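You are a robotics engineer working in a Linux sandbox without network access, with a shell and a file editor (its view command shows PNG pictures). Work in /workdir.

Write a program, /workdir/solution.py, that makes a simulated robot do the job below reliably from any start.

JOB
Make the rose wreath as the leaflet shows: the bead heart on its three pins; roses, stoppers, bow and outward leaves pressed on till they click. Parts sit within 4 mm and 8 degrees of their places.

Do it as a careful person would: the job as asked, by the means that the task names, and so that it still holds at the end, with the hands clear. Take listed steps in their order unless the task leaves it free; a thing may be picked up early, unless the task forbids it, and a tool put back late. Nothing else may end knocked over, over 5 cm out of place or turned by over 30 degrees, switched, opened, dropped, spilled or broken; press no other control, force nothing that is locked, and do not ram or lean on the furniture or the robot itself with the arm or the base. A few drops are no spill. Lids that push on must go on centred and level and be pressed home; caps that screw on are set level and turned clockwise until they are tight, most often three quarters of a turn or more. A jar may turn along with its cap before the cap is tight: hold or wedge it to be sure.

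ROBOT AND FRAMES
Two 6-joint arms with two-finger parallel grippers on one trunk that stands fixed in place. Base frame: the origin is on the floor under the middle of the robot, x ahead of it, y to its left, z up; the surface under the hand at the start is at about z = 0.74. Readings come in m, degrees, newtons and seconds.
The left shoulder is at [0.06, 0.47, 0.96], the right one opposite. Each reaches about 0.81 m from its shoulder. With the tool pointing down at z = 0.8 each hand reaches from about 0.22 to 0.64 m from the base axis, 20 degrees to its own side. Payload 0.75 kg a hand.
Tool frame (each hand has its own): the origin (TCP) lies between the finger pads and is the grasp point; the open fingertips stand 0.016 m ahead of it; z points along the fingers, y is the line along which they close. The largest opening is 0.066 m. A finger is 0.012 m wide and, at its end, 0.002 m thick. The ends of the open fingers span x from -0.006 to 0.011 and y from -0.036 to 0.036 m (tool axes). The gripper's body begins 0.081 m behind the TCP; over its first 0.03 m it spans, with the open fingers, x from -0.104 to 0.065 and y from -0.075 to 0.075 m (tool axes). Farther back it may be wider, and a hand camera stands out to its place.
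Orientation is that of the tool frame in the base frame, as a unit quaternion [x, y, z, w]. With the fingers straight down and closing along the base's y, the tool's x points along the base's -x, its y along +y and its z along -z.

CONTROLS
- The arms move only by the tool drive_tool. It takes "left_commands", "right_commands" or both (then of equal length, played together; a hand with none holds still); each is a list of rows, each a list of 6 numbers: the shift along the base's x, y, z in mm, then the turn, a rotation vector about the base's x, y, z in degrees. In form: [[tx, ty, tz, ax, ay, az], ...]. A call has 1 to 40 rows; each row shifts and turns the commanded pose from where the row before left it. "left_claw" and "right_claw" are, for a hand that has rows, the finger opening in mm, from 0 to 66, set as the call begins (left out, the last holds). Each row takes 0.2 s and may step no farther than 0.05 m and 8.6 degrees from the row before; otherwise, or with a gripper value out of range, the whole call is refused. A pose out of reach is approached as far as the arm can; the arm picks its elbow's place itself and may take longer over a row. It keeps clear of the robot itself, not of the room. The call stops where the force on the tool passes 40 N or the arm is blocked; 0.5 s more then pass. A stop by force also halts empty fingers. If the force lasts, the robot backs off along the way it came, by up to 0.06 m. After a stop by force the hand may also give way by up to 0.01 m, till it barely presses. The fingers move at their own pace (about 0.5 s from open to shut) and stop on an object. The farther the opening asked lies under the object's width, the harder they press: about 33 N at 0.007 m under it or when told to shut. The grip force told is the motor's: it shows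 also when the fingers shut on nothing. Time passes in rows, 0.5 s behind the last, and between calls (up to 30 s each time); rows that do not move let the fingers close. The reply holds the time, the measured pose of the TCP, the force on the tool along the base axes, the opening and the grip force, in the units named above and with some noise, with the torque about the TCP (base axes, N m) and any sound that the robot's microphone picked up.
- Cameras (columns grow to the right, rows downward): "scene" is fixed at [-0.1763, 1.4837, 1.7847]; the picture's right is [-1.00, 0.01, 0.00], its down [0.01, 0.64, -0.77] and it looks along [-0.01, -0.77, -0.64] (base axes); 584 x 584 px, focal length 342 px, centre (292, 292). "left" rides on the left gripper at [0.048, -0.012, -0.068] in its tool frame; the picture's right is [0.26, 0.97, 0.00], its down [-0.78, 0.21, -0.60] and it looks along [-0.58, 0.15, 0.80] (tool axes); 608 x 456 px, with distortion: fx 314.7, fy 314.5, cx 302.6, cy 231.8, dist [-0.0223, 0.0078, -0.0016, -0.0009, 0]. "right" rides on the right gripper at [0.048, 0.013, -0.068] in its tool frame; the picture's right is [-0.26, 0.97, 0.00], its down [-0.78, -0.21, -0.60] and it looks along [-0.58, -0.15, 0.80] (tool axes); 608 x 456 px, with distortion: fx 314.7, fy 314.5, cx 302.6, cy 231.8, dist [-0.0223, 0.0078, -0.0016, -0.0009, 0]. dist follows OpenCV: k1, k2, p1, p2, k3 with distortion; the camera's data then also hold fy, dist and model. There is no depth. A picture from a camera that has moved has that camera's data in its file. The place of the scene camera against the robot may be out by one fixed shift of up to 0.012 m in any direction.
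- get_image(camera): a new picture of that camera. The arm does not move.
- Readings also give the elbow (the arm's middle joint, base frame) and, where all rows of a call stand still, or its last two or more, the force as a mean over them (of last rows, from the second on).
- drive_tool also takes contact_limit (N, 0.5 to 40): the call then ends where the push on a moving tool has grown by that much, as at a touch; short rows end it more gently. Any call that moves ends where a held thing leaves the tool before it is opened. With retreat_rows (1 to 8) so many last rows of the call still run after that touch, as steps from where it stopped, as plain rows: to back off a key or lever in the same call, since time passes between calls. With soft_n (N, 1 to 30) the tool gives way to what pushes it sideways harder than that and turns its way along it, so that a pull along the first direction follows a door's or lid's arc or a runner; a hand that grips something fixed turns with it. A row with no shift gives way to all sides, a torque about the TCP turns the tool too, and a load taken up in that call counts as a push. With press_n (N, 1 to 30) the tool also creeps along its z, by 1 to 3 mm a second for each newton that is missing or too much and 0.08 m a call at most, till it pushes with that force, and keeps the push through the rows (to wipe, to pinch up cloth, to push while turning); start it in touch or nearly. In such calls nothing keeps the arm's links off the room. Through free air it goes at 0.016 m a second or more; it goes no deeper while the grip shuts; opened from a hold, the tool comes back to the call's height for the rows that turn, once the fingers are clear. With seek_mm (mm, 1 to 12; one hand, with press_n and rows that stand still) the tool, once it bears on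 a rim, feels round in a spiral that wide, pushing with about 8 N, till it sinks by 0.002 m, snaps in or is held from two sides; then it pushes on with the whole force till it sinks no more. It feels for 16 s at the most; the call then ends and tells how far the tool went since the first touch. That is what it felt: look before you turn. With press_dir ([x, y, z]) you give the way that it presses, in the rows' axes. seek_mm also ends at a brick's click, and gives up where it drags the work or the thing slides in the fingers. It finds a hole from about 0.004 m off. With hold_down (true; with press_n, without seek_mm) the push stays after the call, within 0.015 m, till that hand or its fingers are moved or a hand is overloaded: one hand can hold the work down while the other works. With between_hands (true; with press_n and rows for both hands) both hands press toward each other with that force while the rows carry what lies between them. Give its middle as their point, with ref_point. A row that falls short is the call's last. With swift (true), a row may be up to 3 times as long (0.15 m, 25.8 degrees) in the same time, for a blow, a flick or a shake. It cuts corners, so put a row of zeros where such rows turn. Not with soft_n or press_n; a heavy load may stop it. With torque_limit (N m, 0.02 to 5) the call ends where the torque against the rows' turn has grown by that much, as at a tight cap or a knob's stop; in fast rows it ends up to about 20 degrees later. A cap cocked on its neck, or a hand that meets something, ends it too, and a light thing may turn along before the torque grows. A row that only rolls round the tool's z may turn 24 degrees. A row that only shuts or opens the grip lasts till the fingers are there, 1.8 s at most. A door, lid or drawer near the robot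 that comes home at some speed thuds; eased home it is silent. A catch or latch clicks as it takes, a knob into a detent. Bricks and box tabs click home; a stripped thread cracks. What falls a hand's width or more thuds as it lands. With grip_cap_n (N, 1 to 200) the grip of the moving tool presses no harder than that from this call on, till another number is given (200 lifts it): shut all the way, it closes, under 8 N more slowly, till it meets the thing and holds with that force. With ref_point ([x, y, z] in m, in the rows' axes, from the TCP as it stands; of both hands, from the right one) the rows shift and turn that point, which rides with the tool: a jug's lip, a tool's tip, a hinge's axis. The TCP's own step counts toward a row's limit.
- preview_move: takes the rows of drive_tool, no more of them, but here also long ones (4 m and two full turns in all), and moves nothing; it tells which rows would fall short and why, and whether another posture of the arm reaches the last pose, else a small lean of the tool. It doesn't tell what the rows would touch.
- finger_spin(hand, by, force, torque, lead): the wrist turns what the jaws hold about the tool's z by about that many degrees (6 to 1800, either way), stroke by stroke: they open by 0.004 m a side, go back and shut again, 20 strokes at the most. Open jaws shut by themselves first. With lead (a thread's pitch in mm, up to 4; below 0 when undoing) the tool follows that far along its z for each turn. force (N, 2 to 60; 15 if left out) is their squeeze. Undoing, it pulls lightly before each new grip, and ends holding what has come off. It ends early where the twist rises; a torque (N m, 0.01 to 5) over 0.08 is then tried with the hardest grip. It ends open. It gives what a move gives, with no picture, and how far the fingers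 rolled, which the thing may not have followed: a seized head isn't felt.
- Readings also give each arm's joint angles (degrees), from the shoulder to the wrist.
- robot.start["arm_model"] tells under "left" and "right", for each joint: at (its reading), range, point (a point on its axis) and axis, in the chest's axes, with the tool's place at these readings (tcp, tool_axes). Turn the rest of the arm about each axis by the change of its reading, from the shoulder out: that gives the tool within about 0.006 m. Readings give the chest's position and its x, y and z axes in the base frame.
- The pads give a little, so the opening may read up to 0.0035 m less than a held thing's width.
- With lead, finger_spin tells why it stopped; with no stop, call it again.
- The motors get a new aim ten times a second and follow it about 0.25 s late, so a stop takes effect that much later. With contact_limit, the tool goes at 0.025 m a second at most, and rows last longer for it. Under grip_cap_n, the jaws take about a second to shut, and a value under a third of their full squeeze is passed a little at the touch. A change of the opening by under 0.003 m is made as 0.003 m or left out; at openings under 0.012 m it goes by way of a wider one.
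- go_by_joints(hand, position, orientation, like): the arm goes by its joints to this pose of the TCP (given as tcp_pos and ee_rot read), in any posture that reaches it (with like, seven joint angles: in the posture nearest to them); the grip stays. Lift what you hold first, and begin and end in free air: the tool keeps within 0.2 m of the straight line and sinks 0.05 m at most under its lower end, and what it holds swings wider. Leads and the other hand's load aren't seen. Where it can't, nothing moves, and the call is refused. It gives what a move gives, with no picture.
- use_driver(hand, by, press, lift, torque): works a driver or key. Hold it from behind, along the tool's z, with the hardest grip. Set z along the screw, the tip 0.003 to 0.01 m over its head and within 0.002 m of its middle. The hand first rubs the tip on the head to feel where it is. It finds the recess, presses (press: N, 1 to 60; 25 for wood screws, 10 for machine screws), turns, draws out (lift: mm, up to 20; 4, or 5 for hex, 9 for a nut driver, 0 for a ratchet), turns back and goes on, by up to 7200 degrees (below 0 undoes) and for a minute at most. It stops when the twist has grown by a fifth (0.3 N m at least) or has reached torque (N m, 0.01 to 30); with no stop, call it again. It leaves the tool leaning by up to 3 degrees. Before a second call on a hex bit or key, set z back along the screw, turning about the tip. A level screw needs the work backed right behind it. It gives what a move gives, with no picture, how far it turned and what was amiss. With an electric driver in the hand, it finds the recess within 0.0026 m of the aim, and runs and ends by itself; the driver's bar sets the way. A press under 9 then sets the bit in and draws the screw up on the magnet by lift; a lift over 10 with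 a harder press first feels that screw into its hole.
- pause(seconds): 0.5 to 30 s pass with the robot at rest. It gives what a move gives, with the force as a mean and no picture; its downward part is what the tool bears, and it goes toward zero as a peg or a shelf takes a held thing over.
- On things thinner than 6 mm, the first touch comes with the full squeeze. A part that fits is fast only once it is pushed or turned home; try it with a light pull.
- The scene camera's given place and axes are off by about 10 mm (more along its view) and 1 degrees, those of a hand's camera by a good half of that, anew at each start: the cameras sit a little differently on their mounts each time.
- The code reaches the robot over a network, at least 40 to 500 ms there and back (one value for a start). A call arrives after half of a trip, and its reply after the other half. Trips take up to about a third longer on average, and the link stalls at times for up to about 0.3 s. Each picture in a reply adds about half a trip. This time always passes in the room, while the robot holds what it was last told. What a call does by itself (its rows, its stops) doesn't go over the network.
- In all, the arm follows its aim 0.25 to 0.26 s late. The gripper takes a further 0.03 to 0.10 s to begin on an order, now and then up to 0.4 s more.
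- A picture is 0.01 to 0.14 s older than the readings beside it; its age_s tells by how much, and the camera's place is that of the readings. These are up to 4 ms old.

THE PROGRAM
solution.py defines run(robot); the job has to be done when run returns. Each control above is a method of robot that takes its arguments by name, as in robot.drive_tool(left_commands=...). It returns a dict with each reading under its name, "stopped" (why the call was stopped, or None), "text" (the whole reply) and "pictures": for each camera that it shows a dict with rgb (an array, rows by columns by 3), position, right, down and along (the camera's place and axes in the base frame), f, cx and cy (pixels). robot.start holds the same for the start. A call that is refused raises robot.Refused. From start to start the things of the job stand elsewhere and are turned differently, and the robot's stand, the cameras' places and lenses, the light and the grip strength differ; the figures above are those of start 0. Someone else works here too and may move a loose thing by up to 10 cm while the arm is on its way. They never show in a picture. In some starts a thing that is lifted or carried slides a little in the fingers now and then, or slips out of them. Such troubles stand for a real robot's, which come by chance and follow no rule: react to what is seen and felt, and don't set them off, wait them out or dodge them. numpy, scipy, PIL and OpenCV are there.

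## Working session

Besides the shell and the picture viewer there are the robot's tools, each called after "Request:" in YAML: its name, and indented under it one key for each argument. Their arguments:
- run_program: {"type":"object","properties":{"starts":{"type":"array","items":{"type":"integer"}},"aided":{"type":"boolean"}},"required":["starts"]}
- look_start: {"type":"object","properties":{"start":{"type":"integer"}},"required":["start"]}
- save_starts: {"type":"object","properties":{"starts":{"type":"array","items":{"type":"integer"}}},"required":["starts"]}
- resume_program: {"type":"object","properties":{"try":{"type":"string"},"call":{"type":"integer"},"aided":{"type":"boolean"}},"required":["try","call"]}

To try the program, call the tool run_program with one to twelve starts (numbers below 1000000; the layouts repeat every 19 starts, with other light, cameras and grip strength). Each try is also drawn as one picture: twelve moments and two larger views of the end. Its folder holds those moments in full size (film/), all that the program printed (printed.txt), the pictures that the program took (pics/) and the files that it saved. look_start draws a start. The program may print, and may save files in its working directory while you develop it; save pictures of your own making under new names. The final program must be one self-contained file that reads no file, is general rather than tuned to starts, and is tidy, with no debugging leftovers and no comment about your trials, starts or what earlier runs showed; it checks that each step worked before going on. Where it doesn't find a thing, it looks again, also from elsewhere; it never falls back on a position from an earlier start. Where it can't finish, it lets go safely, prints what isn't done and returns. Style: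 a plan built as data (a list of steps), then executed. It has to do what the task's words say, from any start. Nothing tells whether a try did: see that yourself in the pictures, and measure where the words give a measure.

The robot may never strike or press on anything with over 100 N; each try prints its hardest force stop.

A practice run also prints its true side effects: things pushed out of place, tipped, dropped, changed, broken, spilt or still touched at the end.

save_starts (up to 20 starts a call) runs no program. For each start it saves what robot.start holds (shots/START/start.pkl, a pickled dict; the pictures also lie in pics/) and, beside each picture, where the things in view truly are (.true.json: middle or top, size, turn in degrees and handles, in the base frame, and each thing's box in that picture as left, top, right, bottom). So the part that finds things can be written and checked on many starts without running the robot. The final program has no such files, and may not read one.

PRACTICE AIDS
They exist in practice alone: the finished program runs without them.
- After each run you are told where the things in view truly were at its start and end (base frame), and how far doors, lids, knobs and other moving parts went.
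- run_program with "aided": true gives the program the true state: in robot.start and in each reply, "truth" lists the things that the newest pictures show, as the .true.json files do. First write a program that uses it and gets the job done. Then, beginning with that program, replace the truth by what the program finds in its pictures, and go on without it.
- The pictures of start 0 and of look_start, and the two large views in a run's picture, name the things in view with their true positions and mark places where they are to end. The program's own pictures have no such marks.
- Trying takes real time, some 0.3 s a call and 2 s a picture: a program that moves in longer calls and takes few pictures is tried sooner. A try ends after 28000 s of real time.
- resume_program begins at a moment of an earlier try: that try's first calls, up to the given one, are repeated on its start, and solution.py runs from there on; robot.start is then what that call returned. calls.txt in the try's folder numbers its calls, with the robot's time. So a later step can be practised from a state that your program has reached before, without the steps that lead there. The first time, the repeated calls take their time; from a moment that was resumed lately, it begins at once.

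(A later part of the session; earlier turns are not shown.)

View /workdir/view/a.png

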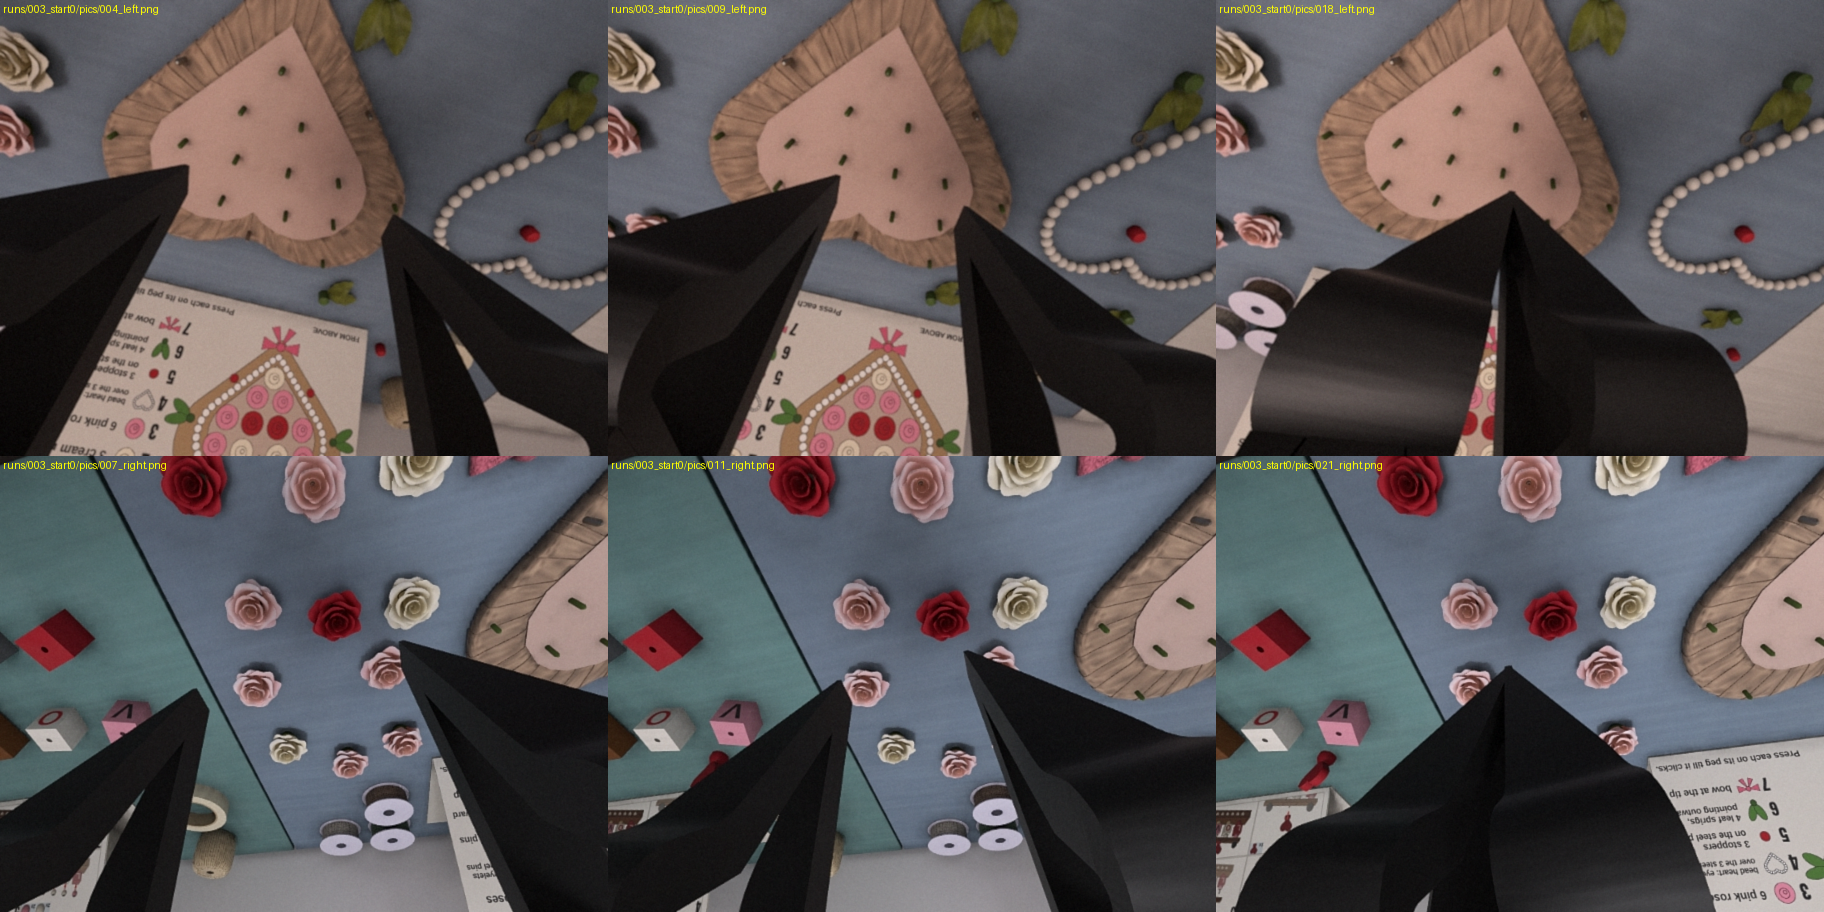

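View /workdir/view/b.png

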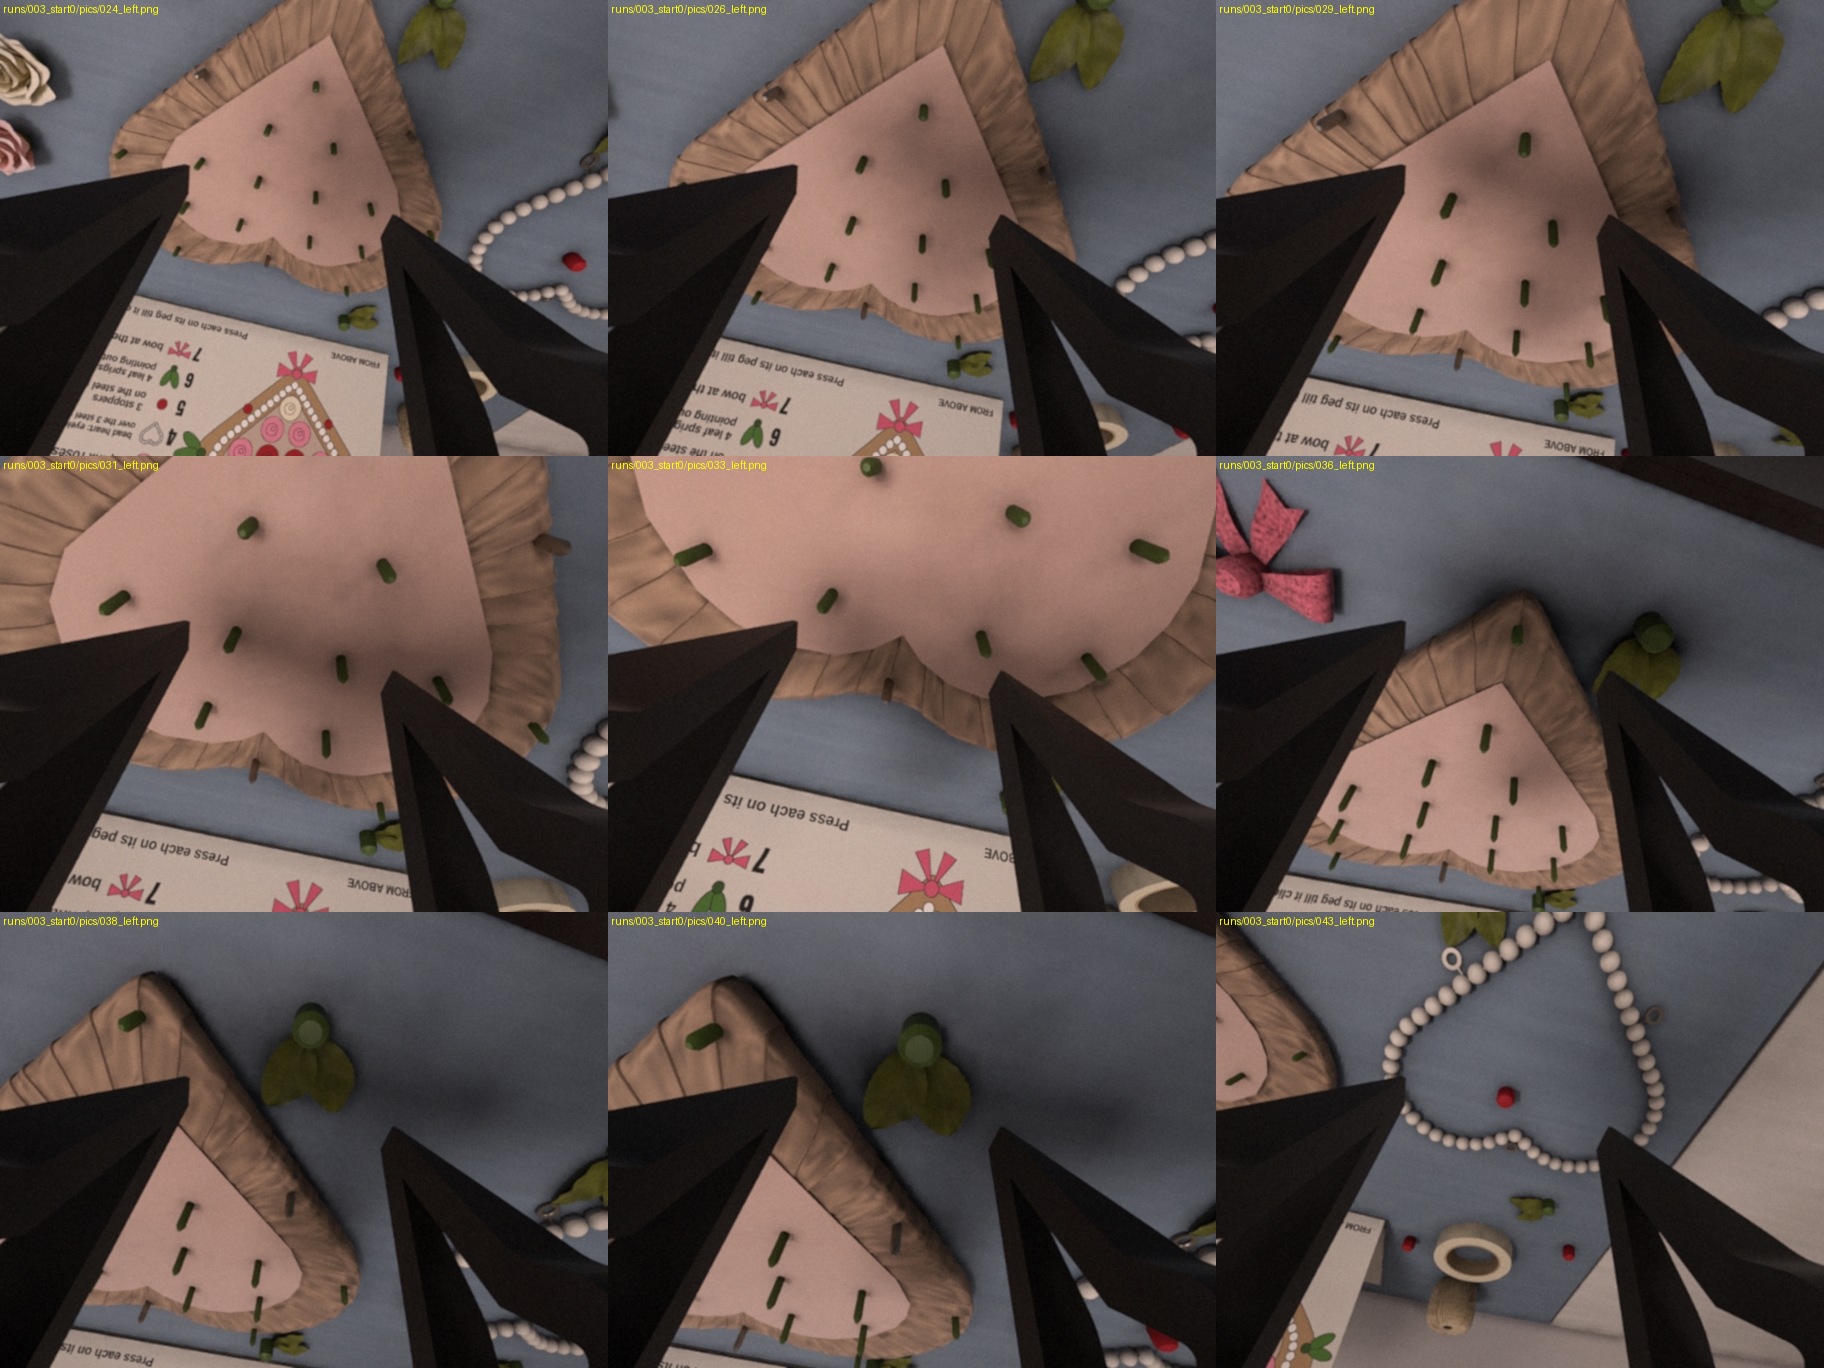

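View /workdir/view/c.png

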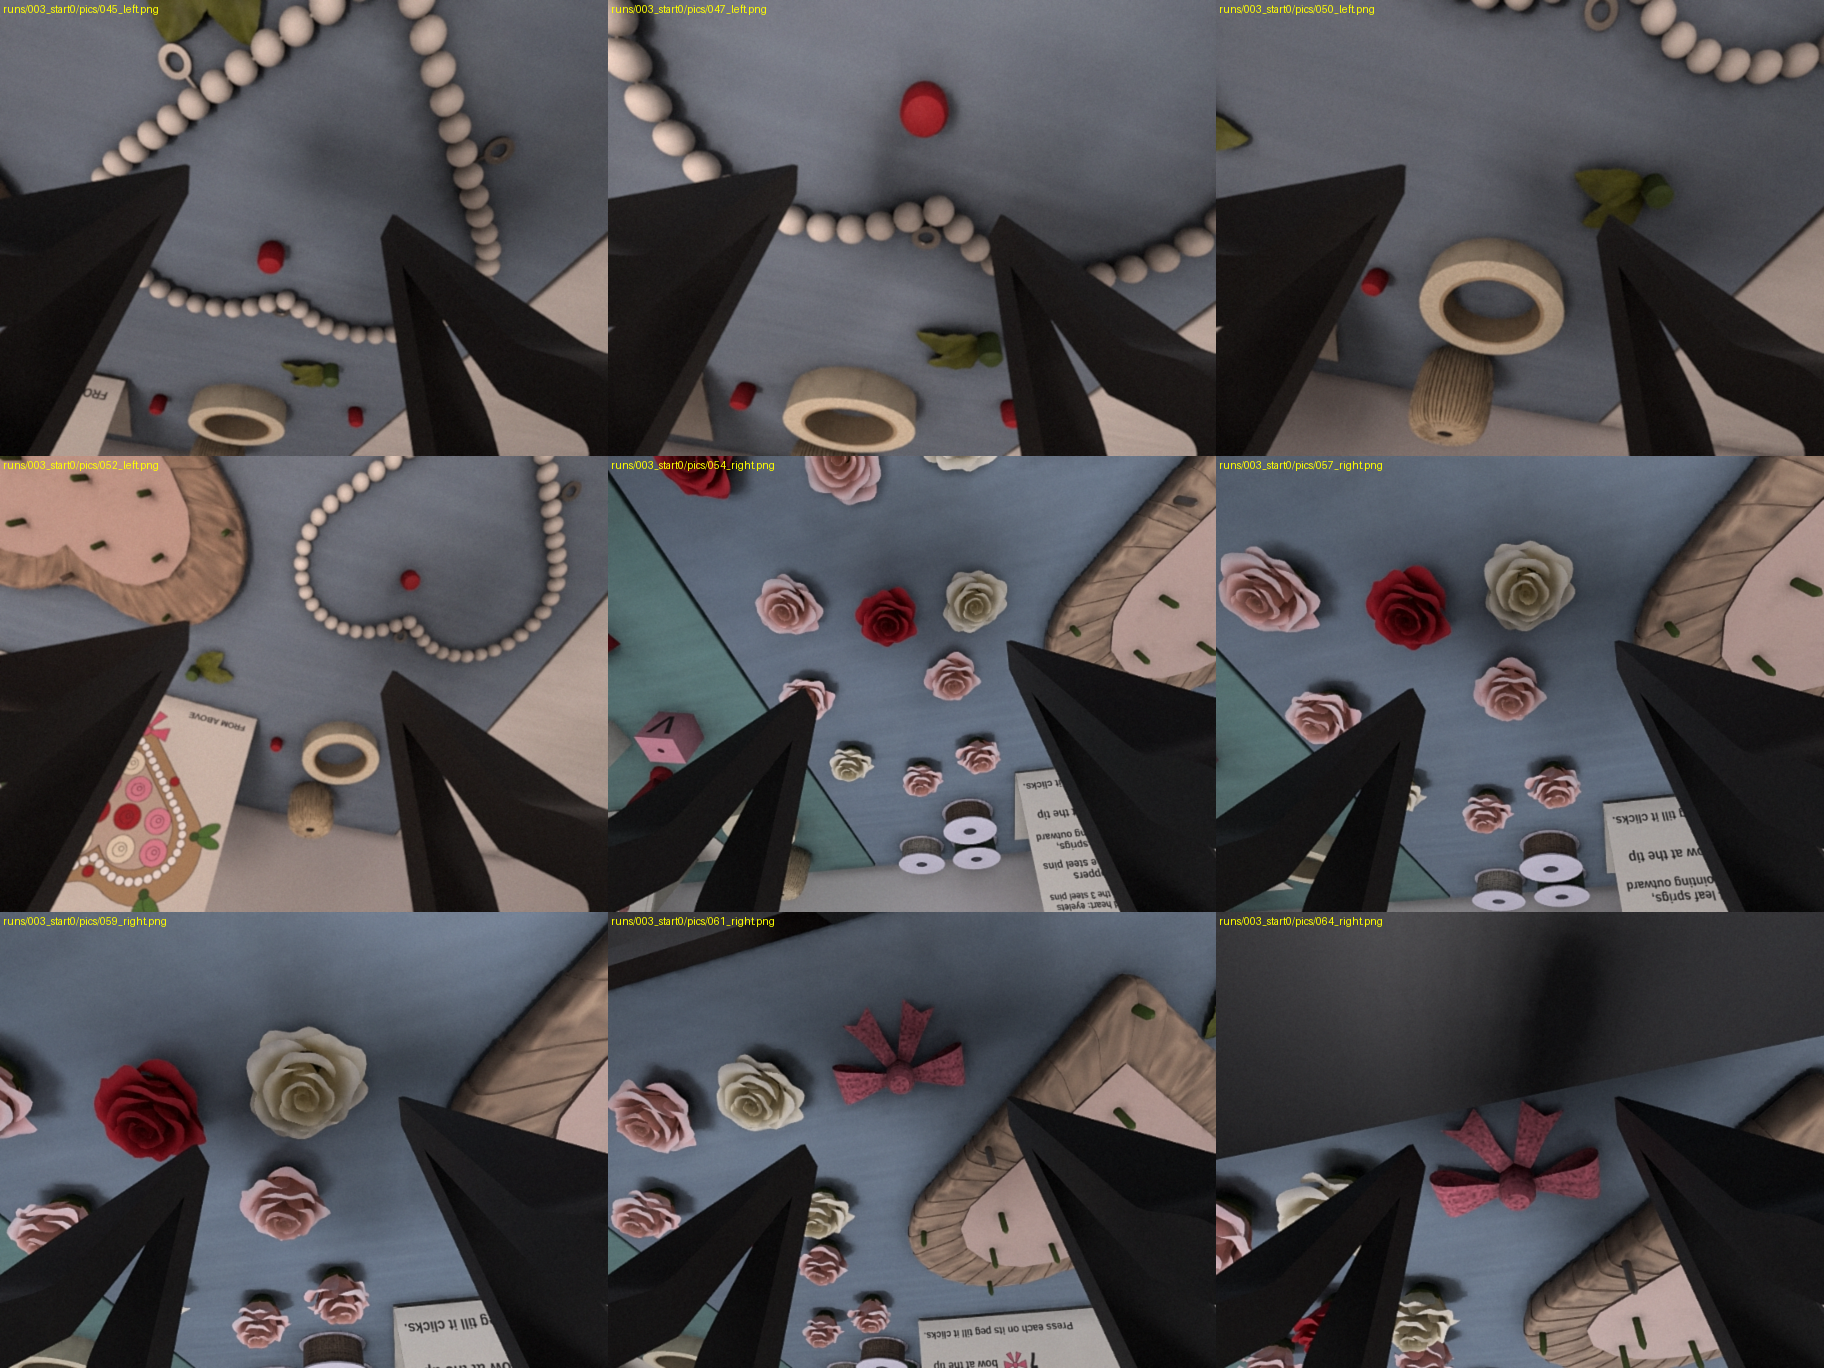

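```bash
cd /workdir; df -h . | tail -1; mkdir -p dev; cat > dev/kin.py <<'E'
import numpy as np
from scipy.spatial.transform import Rotation as Rot
np.set_printoptions(precision=4,suppress=True,linewidth=200)
def rx(a): c,s=np.cos(a),np.sin(a); return np.array([[1,0,0],[0,c,-s],[0,s,c]])
def ry(a): c,s=np.cos(a),np.sin(a); return np.array([[c,0,s],[0,1,0],[-s,0,c]])
def rz(a): c,s=np.cos(a),np.sin(a); return np.array([[c,-s,0],[s,c,0],[0,0,1]])
def T(R,p):
    M=np.eye(4);M[:3,:3]=R;M[:3,3]=p;return M
DOWN=np.diag([-1.,1,-1])
SH={'left':np.array([0.06,0.47,0.96]),'right':np.array([0.06,-0.47,0.96])}
L1=np.hypot(0.3,0.05955);A1=np.arctan2(0.05955,0.3);L2=0.3;L3=0.1997
# internal joints: pan (ccw), shoulder, elbow, roll, pitch, spin ; all zero = arm straight up
def fk(h,q,jac=False):
    R1=rz(q[0]);R2=R1@ry(q[1]);e=SH[h]+R2@[0.05955,0,0.3]
    R3=R2@ry(q[2]);w=e+R3[:,2]*L2;R4=R3@rz(q[3]);R5=R4@ry(q[4]);R6=R5@rz(q[5]);p=w+R6[:,2]*L3
    if not jac: return T(R6,p)
    ax=np.array([[0,0,1],R1[:,1],R1[:,1],R3[:,2],R4[:,1],R5[:,2]]);o=np.array([SH[h],SH[h],e,w,w,w])
    return T(R6,p),np.vstack([np.cross(ax,p-o).T,ax.T])
def ik(h,M):
    w=M[:3,3]-M[:3,2]*L3-SH[h];d=np.linalg.norm(w)
    if d>L1+L2-1e-4 or d<0.1: return None
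    q0=np.arctan2(w[1],w[0]);r=np.hypot(w[0],w[1])
    el=np.arccos((d*d-L1*L1-L2*L2)/(2*L1*L2))
    q1=np.arctan2(r,w[2])-np.arctan2(L2*np.sin(el),L1+L2*np.cos(el))-A1;q2=el+A1
    W=(rz(q0)@ry(q1+q2)).T@M[:3,:3]
    return np.array([q0,q1,q2,np.arctan2(W[1,2],W[0,2]),np.arccos(np.clip(W[2,2],-1,1)),np.arctan2(W[2,1],-W[2,0])])
def pose(p,az,tilt):
    return T(rz(np.radians(az))@ry(-np.radians(tilt))@DOWN,p)
def meas(r,h): return T(Rot.from_quat(r[h+'_ee_rot']).as_matrix(),r[h+'_tcp_pos'])
def azim(h,p): return np.degrees(np.arctan2(p[1]-SH[h][1],p[0]-SH[h][0]))
class Rec:
    def __init__(s,robot):
        s.r=robot;s.log=[('start',{},robot.start,None)];s.last=robot.start
        s.cmd={h:meas(robot.start,h) for h in SH}
    def call(s,name,**kw):
        r=getattr(s.r,name)(**kw)
        if 'left_tcp_pos' in r: s.last=r
        s.log.append((name,kw,r,{h:s.cmd[h].copy() for h in SH}));return r
    def move(s,h,M,claw=None,step=0.04,still=2,verbose=False,**kw):
        assert ik(h,M) is not None,(h,M)
        C=s.cmd[h];d=M[:3,3]-C[:3,3];rv=Rot.from_matrix(M[:3,:3]@C[:3,:3].T).as_rotvec(degrees=True)
        n=int(max(1,np.ceil(np.linalg.norm(d)/step),np.ceil(np.linalg.norm(rv)/8)))
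        kw[h+'_commands']=[list(d*1000/n)+list(rv/n)]*n+[[0]*6]*still
        if claw is not None: kw[h+'_claw']=claw
        s.cmd[h]=M.copy()
        r=s.call('drive_tool',**kw)
        if verbose or r['stopped']: print(h,M[:3,3],'err',1000*(np.array(r[h+'_tcp_pos'])-M[:3,3]),r[h+'_ft_force'],r[h+'_grip_width'],r['stopped'])
        return r
    def snap(s,h): return s.call('get_image',camera=h)
E
python3 - <<'E'
import sys; sys.path.insert(0,'dev')
from kin import *
import pickle
for i in [0,1,5]:
    d=pickle.load(open(f'shots/{i}/start.pkl','rb'))
    for h in SH:
        m=d['arm_model'][h]
        M=T(np.array(m['tool_axes']).T,np.array(m['tcp'])+[0,0,0.96])
        print(np.degrees(ik(h,M)),m['at'], np.linalg.norm(np.array(m['tcp'])-m['point'][5]), abs(fk(h,ik(h,M))-M).max())
E
cat > solution.py <<'E'
import sys; sys.path.insert(0,'/workdir/dev')
from kin import *
import pickle
def run(robot):
    R=Rec(robot)
    rng=np.random.default_rng(1)
    try:
        R.move('right',pose([0.30,-0.35,1.0],20,0))
        for h in ['left','right']:
            c=np.array([0.392,0.07])
            n=0
            while n<32:
                p=np.r_[c+rng.uniform(-1,1,2)*[0.10,0.11],rng.uniform(0.85,0.96)]
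                az=azim(h,p)+rng.uniform(-45,45);tilt=rng.uniform(-10,30)
                M=pose(p,az,tilt);q=ik(h,M)
                if q is None or q[2]<np.radians(35): continue
                n+=1
                R.move(h,M);R.snap(h)
                if n%8==0:
                    for k in range(3):
                        M=M.copy();M[2,3]-=0.012;R.move(h,M);R.snap(h)
            p=np.array([0.40,0.08 if h=='left' else -0.03,0.88])
            M=pose(p,azim(h,p),15);R.move(h,M);R.snap(h)
            for ax in range(3):
                for s in [1]*5+[-1]*10+[1]*5:
                    M=M.copy();M[ax,3]+=0.003*s;R.move(h,M)
                    if ax==1: R.snap(h)
            if h=='left': R.move('left',pose([0.30,0.35,1.0],-20,0))
        R.move('right',pose([0.33,-0.15,0.98],90,45))
        R.move('left',pose([0.33,0.15,0.98],0,0));R.snap('right')
        R.move('left',pose([0.33,0.15,0.98],-90,0));R.snap('right')
    finally:
        pickle.dump(R.log,open('log.pkl','wb'))
E
```

```text
/dev/vda        252G  1.5G   80G   2% /
[-51.4812  15.0795  80.7629   0.0479  85.4967 -51.3786] [51.47, 15.09, 0.0, 80.74, -0.01, 85.54, 51.32] 0.19975577588645588 7.617033528737119e-05
[60.227  13.9058 72.47    0.035  94.8788 60.0345] [60.22, 13.92, 0.0, 72.43, 0.07, 94.92, 59.98] 0.19975056946101555 6.48429279885808e-05
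[-55.6622  34.9958  47.3352   0.006   99.0388 -55.3054] [55.65, 35.02, 0.0, 47.29, 0.03, 99.08, 55.26] 0.19975968061648475 4.383178295810225e-05
[31.949  -4.031  93.5123 -0.012  91.5931 31.7859] [31.95, -4.01, 0.0, 93.47, 0.01, 91.65, 31.74] 0.19973830378773125 6.31058825125326e-05
[-53.7311  25.6949  60.7075   0.0288  94.9055 -53.5047] [53.72, 25.72, 0.0, 60.65, 0.01, 94.97, 53.46] 0.19975439920061838 5.3388693673731e-05
[24.01   14.2461 84.8562 -0.0753 82.1099 23.8252] [24.0, 14.26, 0.0, 84.83, -0.05, 82.17, 23.77] 0.19974711512309756 4.645819201032353e-05
```

Request:
run_program:
  starts: [3,7]

```text
start 3: the program ran to its end; ended at 341 s after 347 calls; force stops 0; side effects: none; picture: runs/004_start3/film.png
truly, at the start (base frame, m): pegged heart form middle [0.392, 0.07, 0.762], turned -90.0 degrees; leaf sprig middle [0.352, 0.399, 0.75], turned -108.0 degrees; leaf sprig middle [0.305, 0.189, 0.75], turned -101.0 degrees; leaf sprig middle [0.636, 0.54, 0.75], turned 14.0 degrees; leaf sprig middle [0.573, 0.425, 0.75], turned -90.0 degrees; eyelet bead heart middle [0.37, 0.408, 0.747], turned -90.0 degrees; cream silk rose middle [0.429, -0.146, 0.76], turned -80.0 degrees; cream silk rose middle [0.25, -0.233, 0.76], turned 95.0 degrees; cream silk rose middle [0.529, -0.189, 0.76], turned 88.0 degrees; pink silk rose middle [0.597, -0.284, 0.76], turned 150.0 degrees; pink silk rose middle [0.633, -0.183, 0.76], turned -17.0 degrees; red silk rose middle [0.288, -0.315, 0.76], turned 160.0 degrees; red silk rose middle [0.372, -0.38, 0.76], turned -81.0 degrees; pink silk rose middle [0.339, -0.167, 0.76], turned -118.0 degrees; pink silk rose middle [0.258, -0.145, 0.76], turned -2.0 degrees; pink silk rose middle [0.44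, -0.228, 0.76], turned 159.0 degrees
truly, at the end (base frame, m): pegged heart form middle [0.392, 0.07, 0.762], turned -90.0 degrees; leaf sprig middle [0.352, 0.399, 0.75], turned -108.0 degrees; leaf sprig middle [0.305, 0.189, 0.75], turned -101.0 degrees; leaf sprig middle [0.636, 0.54, 0.75], turned 14.0 degrees; leaf sprig middle [0.573, 0.425, 0.75], turned -90.0 degrees; eyelet bead heart middle [0.37, 0.408, 0.747], turned -90.0 degrees; cream silk rose middle [0.429, -0.146, 0.76], turned -80.0 degrees; cream silk rose middle [0.25, -0.233, 0.76], turned 95.0 degrees; cream silk rose middle [0.529, -0.189, 0.76], turned 88.0 degrees; pink silk rose middle [0.597, -0.284, 0.76], turned 150.0 degrees; pink silk rose middle [0.633, -0.183, 0.76], turned -17.0 degrees; red silk rose middle [0.288, -0.315, 0.76], turned 160.0 degrees; red silk rose middle [0.372, -0.38, 0.76], turned -81.0 degrees; pink silk rose middle [0.339, -0.167, 0.76], turned -118.0 degrees; pink silk rose middle [0.258, -0.145, 0.76], turned -2.0 degrees; pink silk rose middle [0.44, -0.228, 0.76], turned 159.0 degrees

start 7: the program ran to its end; ended at 372 s after 347 calls; force stops 0; side effects: none; picture: runs/004_start7/film.png
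truly, at the start (base frame, m): pegged heart form middle [0.392, 0.07, 0.762], turned -90.0 degrees; leaf sprig middle [0.27, 0.332, 0.75], turned -83.0 degrees; leaf sprig middle [0.267, 0.223, 0.75], turned -122.0 degrees; leaf sprig middle [0.608, 0.237, 0.75], turned 142.0 degrees; leaf sprig middle [0.559, 0.525, 0.75], turned 44.0 degrees; eyelet bead heart middle [0.361, 0.414, 0.747], turned -91.0 degrees; cream silk rose middle [0.346, -0.242, 0.76], turned -98.0 degrees; cream silk rose middle [0.566, -0.163, 0.76], turned -22.0 degrees; cream silk rose middle [0.379, -0.344, 0.76], turned 152.0 degrees; pink silk rose middle [0.25, -0.27, 0.76], turned 29.0 degrees; pink silk rose middle [0.62, -0.245, 0.76], turned -106.0 degrees; red silk rose middle [0.515, -0.329, 0.76], turned 97.0 degrees; red silk rose middle [0.458, -0.228, 0.76], turned 172.0 degrees; pink silk rose middle [0.297, -0.161, 0.76], turned -34.0 degrees; pink silk rose middle [0.538, -0.262, 0.76], turned -168.0 degrees; pink silk rose middle [0.23, -0.37, 0.76], turned 90.0 degrees
truly, at the end (base frame, m): pegged heart form middle [0.392, 0.07, 0.762], turned -90.0 degrees; leaf sprig middle [0.27, 0.332, 0.75], turned -83.0 degrees; leaf sprig middle [0.267, 0.223, 0.75], turned -122.0 degrees; leaf sprig middle [0.608, 0.237, 0.75], turned 142.0 degrees; leaf sprig middle [0.559, 0.525, 0.75], turned 44.0 degrees; eyelet bead heart middle [0.361, 0.414, 0.747], turned -91.0 degrees; cream silk rose middle [0.346, -0.242, 0.76], turned -98.0 degrees; cream silk rose middle [0.566, -0.163, 0.76], turned -22.0 degrees; cream silk rose middle [0.379, -0.344, 0.76], turned 152.0 degrees; pink silk rose middle [0.25, -0.27, 0.76], turned 29.0 degrees; pink silk rose middle [0.62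, -0.245, 0.76], turned -106.0 degrees; red silk rose middle [0.515, -0.329, 0.76], turned 97.0 degrees; red silk rose middle [0.458, -0.228, 0.76], turned 172.0 degrees; pink silk rose middle [0.538, -0.262, 0.76], turned -168.0 degrees; pink silk rose middle [0.23, -0.37, 0.76], turned 90.0 degrees; pink silk rose middle [0.455, -0.162, 0.76], turned -86.0 degrees
```

```bash
cd /workdir; ls runs; du -sh runs/*
```

```text
002_start1
003_start0
004_start3
004_start7
1.1M	runs/002_start1
42M	runs/003_start0
161M	runs/004_start3
155M	runs/004_start7
```

```bash
cd /workdir; cat > dev/an1.py <<'E'
import sys; sys.path.insert(0,'dev')
from kin import *
import pickle
from PIL import Image
for run in ['004_start3','004_start7']:
    L=pickle.load(open(f'runs/{run}/log.pkl','rb'))
    ims=[r['pictures']['right']['rgb'] for n,k,r,c in L if n=='get_image' and k['camera']=='right'][-2:]
    if run.endswith('3'): Image.fromarray(np.hstack(ims)).resize((1824,684)).save('view/a.png')
    for h in SH:
        E=[];TA=[];DQ=[];prev=None;rows=[]
        for n,k,r,c in L:
            if n=='drive_tool' and h+'_commands' in k:
                q=ik(h,meas(r,h));qc=ik(h,c[h])
                _,J=fk(h,q,True)
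                tau=J.T@np.r_[r[h+'_ft_force'],r[h+'_wrist_torque']]
                if prev is not None:
                    E.append(qc-q);TA.append(tau);DQ.append(qc-prev);rows.append((c[h][:3,3],np.array(r[h+'_tcp_pos']),r[h+'_ft_force']))
                prev=qc
        E=np.array(E);TA=np.array(TA);DQ=np.array(DQ)
        print(run,h,'kp',[-round(np.polyfit(E[:,j],TA[:,j],1)[0],1) for j in range(6)],[round(np.polyfit(E[:,j],TA[:,j],1)[1],2) for j in range(6)])
        for j in range(6):
            a=np.degrees(E[DQ[:,j]>0.05,j]);b=np.degrees(E[DQ[:,j]<-0.05,j])
            print('  j',j,'pos %.2f+-%.2f neg %.2f+-%.2f'%(a.mean(),a.std(),b.mean(),b.std()))
        if run.endswith('3') and h=='left':
            for i in range(44,106): print(rows[i][0],(rows[i][1]-rows[i][0])*1000,np.degrees(E[i]).round(2),rows[i][2])
E
python3 dev/an1.py
```

```text
004_start3 left kp [np.float64(17.1), np.float64(9.8), np.float64(64.5), np.float64(5.1), np.float64(-0.7), np.float64(2.8)] [np.float64(-0.14), np.float64(0.07), np.float64(-0.83), np.float64(0.11), np.float64(0.03), np.float64(-0.05)]
  j 0 pos -0.25+-0.26 neg -0.57+-0.24
  j 1 pos 0.43+-0.47 neg -0.55+-0.39
  j 2 pos -0.37+-0.64 neg -1.19+-0.69
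  j 3 pos 1.01+-0.35 neg 1.32+-0.44
  j 4 pos -0.25+-0.67 neg -0.12+-0.86
  j 5 pos -0.48+-0.50 neg -0.94+-0.41
[0.403 0.08  0.88 ] [-7.5  4.3 -2.8] [-0.05  0.79 -1.79  1.21  0.2  -0.33] [-3.6, 3.2, -0.6]
[0.406 0.08  0.88 ] [-7.7  2.3 -2.4] [ 0.12  0.59 -1.38  1.15 -0.01 -0.16] [-3.0, 3.0, 0.6]
[0.409 0.08  0.88 ] [-6.9  1.8 -3.4] [ 0.09  0.36 -1.19  1.16  0.03 -0.19] [-2.5, 3.4, 0.3]
[0.412 0.08  0.88 ] [-6.4  1.3 -3.4] [ 0.1   0.16 -0.81  1.08 -0.31 -0.23] [-2.8, 3.8, 0.0]
[0.415 0.08  0.88 ] [-7.2  1.6 -3.2] [ 0.15  0.31 -1.04  1.06 -0.24 -0.17] [-3.9, 2.8, 0.4]
[0.412 0.08  0.88 ] [-3.9  1.4 -3.2] [-0.16 -0.04 -0.47  1.23 -0.32 -0.57] [1.0, -1.5, 1.4]
[0.409 0.08  0.88 ] [-1.8  2.4 -5.6] [-0.4  -0.43 -0.27  1.25 -0.28 -0.83] [2.0, -2.0, 1.2]
[0.406 0.08  0.88 ] [-0.7  3.7 -8.4] [-0.64 -0.73 -0.3   1.43 -0.15 -1.02] [2.7, -2.3, -1.3]
[0.403 0.08  0.88 ] [ -1.6   5.2 -12.1] [-0.77 -0.97 -0.61  1.75 -0.04 -1.55] [3.6, -2.9, -0.1]
[0.4  0.08 0.88] [ -1.4   4.2 -11.5] [-0.66 -1.09 -0.28  1.58 -0.28 -1.24] [3.5, -2.7, -0.6]
[0.397 0.08  0.88 ] [ -1.1   4.1 -11.9] [-0.69 -1.17 -0.23  1.6  -0.24 -1.28] [3.8, -3.0, -0.8]
[0.394 0.08  0.88 ] [ -1.6   4.6 -11.6] [-0.69 -1.02 -0.43  1.62 -0.18 -1.3 ] [3.6, -3.6, -0.5]
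[0.391 0.08  0.88 ] [ -2.2   3.9 -11.1] [-0.58 -1.   -0.36  1.6  -0.26 -1.18] [3.4, -3.6, -1.9]
[0.388 0.08  0.88 ] [ -1.5   3.8 -11.6] [-0.64 -1.13 -0.25  1.63 -0.23 -1.26] [2.7, -3.4, -0.6]
[0.385 0.08  0.88 ] [ -1.7   4.5 -11.9] [-0.7  -0.97 -0.63  1.75  0.14 -1.4 ] [3.7, -3.7, -1.2]
[0.388 0.08  0.88 ] [ -4.9   4.6 -11.8] [-0.38 -0.67 -1.08  1.56  0.14 -0.97] [0.5, -1.4, -1.8]
[0.391 0.08  0.88 ] [ -7.5   4.  -10.5] [-0.11 -0.27 -1.51  1.54  0.32 -0.68] [-1.5, 0.6, -1.7]
[0.394 0.08  0.88 ] [-8.4  4.  -8. ] [-0.02  0.05 -1.52  1.49  0.01 -0.56] [-0.8, 0.8, -0.5]
[0.397 0.08  0.88 ] [-6.9  3.6 -4.4] [-0.1   0.38 -1.4   1.39  0.02 -0.62] [-2.7, 1.7, -0.5]
[0.4  0.08 0.88] [-7.   2.  -2.8] [-0.03  0.42 -1.17  1.56 -0.06 -0.64] [-3.1, 3.0, 0.0]
[0.4   0.083 0.88 ] [-5.7  0.1 -2.9] [ 0.01  0.01 -0.49  1.55 -0.33 -0.6 ] [0.7, -1.5, -0.1]
[0.4   0.086 0.88 ] [-5.9  0.1 -6.3] [ 0.03 -0.38 -0.5   1.53 -0.19 -0.58] [1.6, -2.5, 0.1]
[0.4   0.089 0.88 ] [-6.   0.6 -8.9] [-0.02 -0.72 -0.41  1.58 -0.32 -0.61] [2.7, -2.4, 0.0]
[0.4   0.092 0.88 ] [ -4.9   0.9 -11.3] [-0.12 -1.1  -0.26  1.55 -0.26 -0.82] [3.6, -4.2, -0.9]
[0.4   0.095 0.88 ] [ -4.7   0.6 -11.8] [-0.12 -1.21 -0.19  1.55 -0.23 -0.82] [3.1, -3.8, -0.9]
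[0.4   0.092 0.88 ] [ -5.    3.9 -11.7] [-0.39 -0.8  -0.84  1.7  -0.09 -1.17] [0.3, 0.1, -1.3]
[0.4   0.089 0.88 ] [-3.9  6.  -9.6] [-0.62 -0.36 -1.16  1.66  0.01 -1.38] [-1.6, 1.1, -0.7]
[0.4   0.086 0.88 ] [-3.9  6.1 -6.9] [-0.64  0.03 -1.29  1.69  0.02 -1.44] [-2.2, 3.0, -0.6]
[0.4   0.083 0.88 ] [-3.1  6.7 -4.6] [-0.77  0.34 -1.38  1.76  0.04 -1.71] [-2.8, 3.3, -0.1]
[0.4  0.08 0.88] [-3.   5.5 -3.9] [-0.65  0.31 -1.2   1.65  0.03 -1.47] [-2.4, 3.0, 0.3]
[0.4   0.077 0.88 ] [-3.3  5.6 -3.1] [-0.63  0.43 -1.24  1.64 -0.05 -1.43] [-3.1, 4.3, 0.6]
[0.4   0.074 0.88 ] [-2.6  5.9 -2.7] [-0.71  0.43 -1.15  1.67 -0.13 -1.51] [-2.1, 3.0, -0.8]
[0.4   0.071 0.88 ] [-3.   6.  -3.7] [-0.65  0.47 -1.45  1.56  0.23 -1.24] [-2.4, 2.5, 0.0]
[0.4   0.068 0.88 ] [-3.1  6.7 -2.6] [-0.73  0.56 -1.34  1.72 -0.18 -1.5 ] [-3.4, 4.9, -0.1]
[0.4   0.065 0.88 ] [-2.3  5.7 -2.4] [-0.71  0.42 -1.07  1.66 -0.18 -1.48] [-2.7, 4.1, -0.4]
[0.4   0.068 0.88 ] [-2.   2.3 -2.6] [-0.49 -0.02 -0.38  1.66 -0.28 -1.27] [1.2, -1.4, 0.8]
[0.4   0.071 0.88 ] [-3.4  1.3 -5.5] [-0.24 -0.4  -0.29  1.43 -0.32 -0.86] [2.1, -2.9, -0.1]
[0.4   0.074 0.88 ] [-5.   0.8 -9.7] [-0.07 -0.82 -0.38  1.45 -0.17 -0.83] [3.0, -4.3, -1.0]
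[0.4   0.077 0.88 ] [ -6.1   0.3 -11.9] [ 0.03 -1.06 -0.4   1.55 -0.11 -0.79] [3.1, -4.2, 0.0]
[0.4  0.08 0.88] [ -6.4   1.5 -12.3] [-0.02 -0.99 -0.6   1.49 -0.15 -0.81] [3.0, -3.7, -1.2]
[0.4   0.08  0.883] [ -5.8   2.6 -12.7] [-0.16 -0.93 -0.78  1.52 -0.03 -0.96] [2.2, -2.9, -1.1]
[0.4   0.08  0.886] [ -6.8   3.9 -14.2] [-0.17 -0.9  -1.11  1.49  0.   -0.9 ] [1.4, -2.7, -2.0]
[0.4   0.08  0.889] [ -7.3   4.8 -14.7] [-0.19 -0.88 -1.2   1.47 -0.18 -0.9 ] [-0.6, 0.0, -2.4]
[0.4   0.08  0.892] [ -7.5   4.9 -15.7] [-0.18 -0.9  -1.36  1.47  0.01 -0.88] [0.1, -0.9, -2.5]
[0.4   0.08  0.895] [ -7.4   4.7 -15.8] [-0.17 -0.93 -1.33  1.45  0.   -0.86] [-0.6, -0.4, -2.6]
[0.4   0.08  0.892] [ -6.4   3.7 -12.3] [-0.17 -0.72 -1.01  1.41 -0.17 -0.83] [1.8, -1.9, -1.8]
[0.4   0.08  0.889] [-5.3  2.7 -8.9] [-0.2  -0.45 -0.86  1.46 -0.07 -0.95] [1.5, -1.9, -0.7]
[0.4   0.08  0.886] [-4.4  1.8 -5.5] [-0.23 -0.19 -0.66  1.55 -0.12 -0.92] [0.7, -1.6, 0.6]
[0.4   0.08  0.883] [-3.9  1.2 -3.4] [-0.21  0.02 -0.65  1.49  0.02 -0.77] [1.3, -0.9, 0.4]
[0.4  0.08 0.88] [-3.4  0.8 -0.4] [-0.23  0.29 -0.53  1.53 -0.1  -0.87] [0.0, -1.4, 1.2]
[0.4   0.08  0.877] [-2.9  0.3  1.1] [-0.24  0.29 -0.21  1.53 -0.42 -0.88] [0.2, -0.8, 2.0]
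[0.4   0.08  0.874] [-3.3  0.4  0.8] [-0.19  0.38 -0.45  1.47 -0.17 -0.81] [-0.4, -0.5, 2.3]
[0.4   0.08  0.871] [-3.2  0.8  0.7] [-0.23  0.41 -0.52  1.49 -0.12 -0.88] [0.1, -0.6, 0.7]
[0.4   0.08  0.868] [-3.3  0.9  1.7] [-0.23  0.52 -0.5   1.5  -0.25 -0.89] [0.8, -0.6, 1.4]
[0.4   0.08  0.865] [-3.5  1.1  1.5] [-0.23  0.55 -0.6   1.51 -0.19 -0.9 ] [-0.1, 0.0, 1.6]
[0.4   0.08  0.868] [-3.8  1.5 -1.8] [-0.25  0.3  -0.85  1.58  0.21 -0.97] [0.6, -0.5, 0.7]
[0.4   0.08  0.871] [-5.   2.9 -5.3] [-0.25  0.05 -1.07  1.55  0.15 -1.  ] [-1.7, 1.1, -1.4]
[0.4   0.08  0.874] [-5.5  3.2 -7.8] [-0.24 -0.24 -1.03  1.59  0.04 -1.  ] [-2.1, 1.9, -0.7]
[0.4   0.08  0.877] [ -6.4   4.6 -10.7] [-0.26 -0.46 -1.17  1.55 -0.12 -0.94] [-1.5, 0.4, -0.9]
[0.4  0.08 0.88] [ -6.6   4.8 -13.3] [-0.26 -0.62 -1.44  1.54  0.32 -0.94] [-0.5, -0.9, -1.3]
[0.3  0.35 1.  ] [-0.1 -1.4  3.7] [-0.58 -0.12  0.83  1.17 -0.97 -0.63] [3.1, -1.9, 2.1]
[0.33 0.15 0.98] [-1.2  4.7 -2. ] [-0.48  0.81 -1.54  0.41  0.84 -0.69] [-1.6, 2.9, -1.0]
004_start3 right kp [np.float64(23.7), np.float64(4.4), np.float64(49.3), np.float64(-2.2), np.float64(-14.0), np.float64(2.9)] [np.float64(0.17), np.float64(0.18), np.float64(-0.92), np.float64(0.04), np.float64(0.01), np.float64(0.05)]
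  j 0 pos 0.47+-0.17 neg 0.43+-0.13
  j 1 pos 0.48+-0.55 neg -1.02+-0.41
  j 2 pos -0.64+-0.75 neg -1.67+-1.12
  j 3 pos -1.15+-0.40 neg -0.92+-0.43
  j 4 pos 0.40+-0.87 neg -0.22+-0.84
  j 5 pos 0.89+-0.37 neg 0.52+-0.36
004_start7 left kp [np.float64(23.9), np.float64(17.8), np.float64(62.8), np.float64(0.7), np.float64(-2.0), np.float64(3.2)] [np.float64(-0.15), np.float64(0.05), np.float64(-0.72), np.float64(0.01), np.float64(0.03), np.float64(-0.06)]
  j 0 pos -0.33+-0.11 neg -0.47+-0.20
  j 1 pos 0.40+-0.49 neg -0.61+-0.33
  j 2 pos -0.33+-0.54 neg -1.09+-0.80
  j 3 pos 1.20+-0.34 neg 1.27+-0.31
  j 4 pos -0.27+-0.86 neg -0.15+-0.94
  j 5 pos -0.45+-0.32 neg -1.06+-0.54
004_start7 right kp [np.float64(20.9), np.float64(-0.4), np.float64(57.2), np.float64(0.7), np.float64(-9.4), np.float64(1.6)] [np.float64(0.13), np.float64(0.1), np.float64(-1.31), np.float64(-0.03), np.float64(-0.04), np.float64(0.03)]
  j 0 pos 0.60+-0.12 neg 0.34+-0.09
  j 1 pos 0.45+-0.43 neg -1.13+-0.37
  j 2 pos -0.70+-0.82 neg -1.66+-0.88
  j 3 pos -1.17+-0.36 neg -1.11+-0.47
  j 4 pos 0.35+-0.76 neg -0.26+-0.97
  j 5 pos 1.12+-0.38 neg 0.69+-0.38
```

View /workdir/view/a.png

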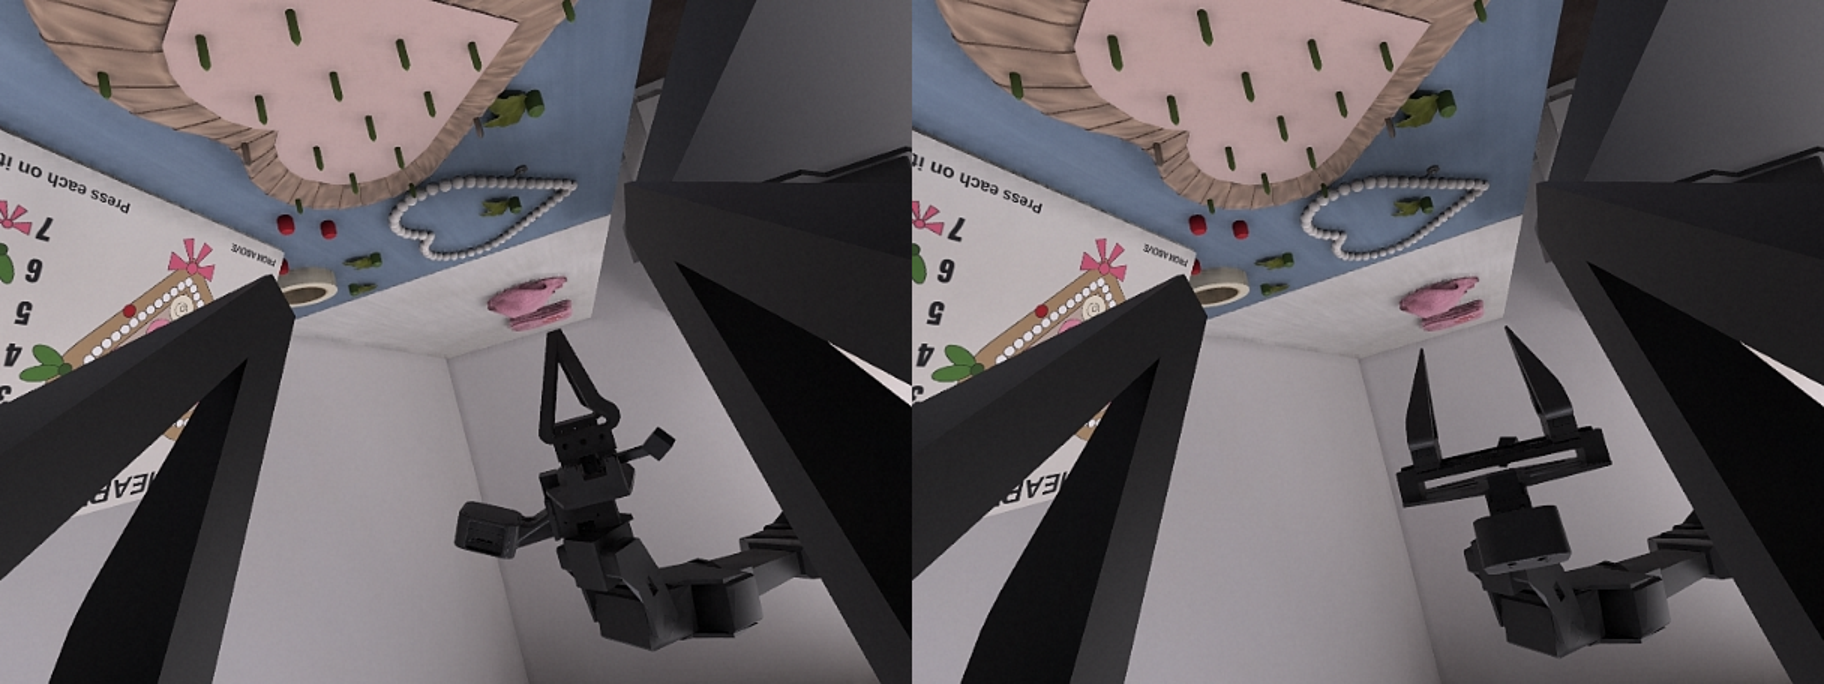

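```bash
cd /workdir; cat >> dev/kin.py <<'E'
import cv2,pickle
def campose(p): return T(np.array([p['right'],p['down'],p['along']]).T,p['position'])
def ortho_R(M):
    U,_,V=np.linalg.svd(M[:3,:3]);return T(U@V,M[:3,3])
KD=(314.7,314.5,302.6,231.8,-0.0223,0.0078,-0.0016,-0.0009)
def proj(C,P,K=KD):
    X=(np.asarray(P)-C[:3,3])@C[:3,:3]
    z=np.maximum(X[...,2],1e-4);x=X[...,0]/z;y=X[...,1]/z
    r2=np.minimum(x*x+y*y,4);k=1+K[4]*r2+K[5]*r2*r2
    return np.stack([K[0]*(x*k+2*K[6]*x*y+K[7]*(r2+2*x*x))+K[2],K[1]*(y*k+K[6]*(r2+2*y*y)+2*K[7]*x*y)+K[3]],-1)
def rays(C,uv,K=KD):
    uv=np.asarray(uv,float);n=cv2.undistortPoints(uv.reshape(-1,1,2),np.array([[K[0],0,K[2]],[0,K[1],K[3]],[0,0,1]]),np.array(K[4:])).reshape(-1,2)
    return (np.c_[n,np.ones(len(n))]@C[:3,:3].T).reshape(uv.shape[:-1]+(3,))
def onplane(C,uv,z):
    d=rays(C,uv);return C[:3,3]+d*((z-C[2,3])/d[...,2])[...,None]
def topview(rgb,C,x0,x1,y0,y1,z,res=0.0005):
    X,Y=np.meshgrid(np.arange(x1,x0,-res),np.arange(y1,y0,-res),indexing='ij')
    uv=proj(C,np.stack([X,Y,np.full_like(X,z)],-1)).astype(np.float32)
    return cv2.remap(rgb,uv[...,0],uv[...,1],cv2.INTER_CUBIC)
def shots(run):
    L=pickle.load(open(f'/workdir/runs/{run}/log.pkl','rb'));out=[];last=None
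    for n,k,r,c in L:
        if 'left_tcp_pos' in r: last=r
        if n=='get_image':
            h=k['camera'];p=r['pictures'][h]
            out.append(dict(h=h,rgb=p['rgb'],C=ortho_R(campose(p)),M=meas(last,h) if h!='scene' else None,r=last,cmd=c.get(h)))
    return out
def twist(v): return T(Rot.from_rotvec(v[3:6]).as_matrix(),v[:3])
def untwist(M): return np.r_[M[:3,3],Rot.from_matrix(M[:3,:3]).as_rotvec()]
inv=np.linalg.inv
E
python3 - <<'E'
import sys; sys.path.insert(0,'dev')
from kin import *
from PIL import Image
d=pickle.load(open('shots/7/start.pkl','rb'))
p=d['pictures']['left']
a=topview(p['rgb'],campose(p),0.22,0.57,-0.11,0.25,0.766)
S=shots('003_start0')
s=S[0]
b=topview(s['rgb'],s['C'],0.22,0.57,-0.01,0.35,0.766)
Image.fromarray(np.hstack([a[:700,:720],b[:700,:720]])).save('view/a.png')
S=shots('004_start3')
Image.fromarray(S[-1]['rgb'][:170,30:400]).resize((1480,680),Image.BICUBIC).save('view/b.png')
E
```

```text
Traceback (most recent call last):
  File "<stdin>", line 7, in <module>
  File "/workdir/dev/kin.py", line 71, in shots
    for n,k,r,c in L:
        ^^^^^^^
ValueError: not enough values to unpack (expected 4, got 3)
```

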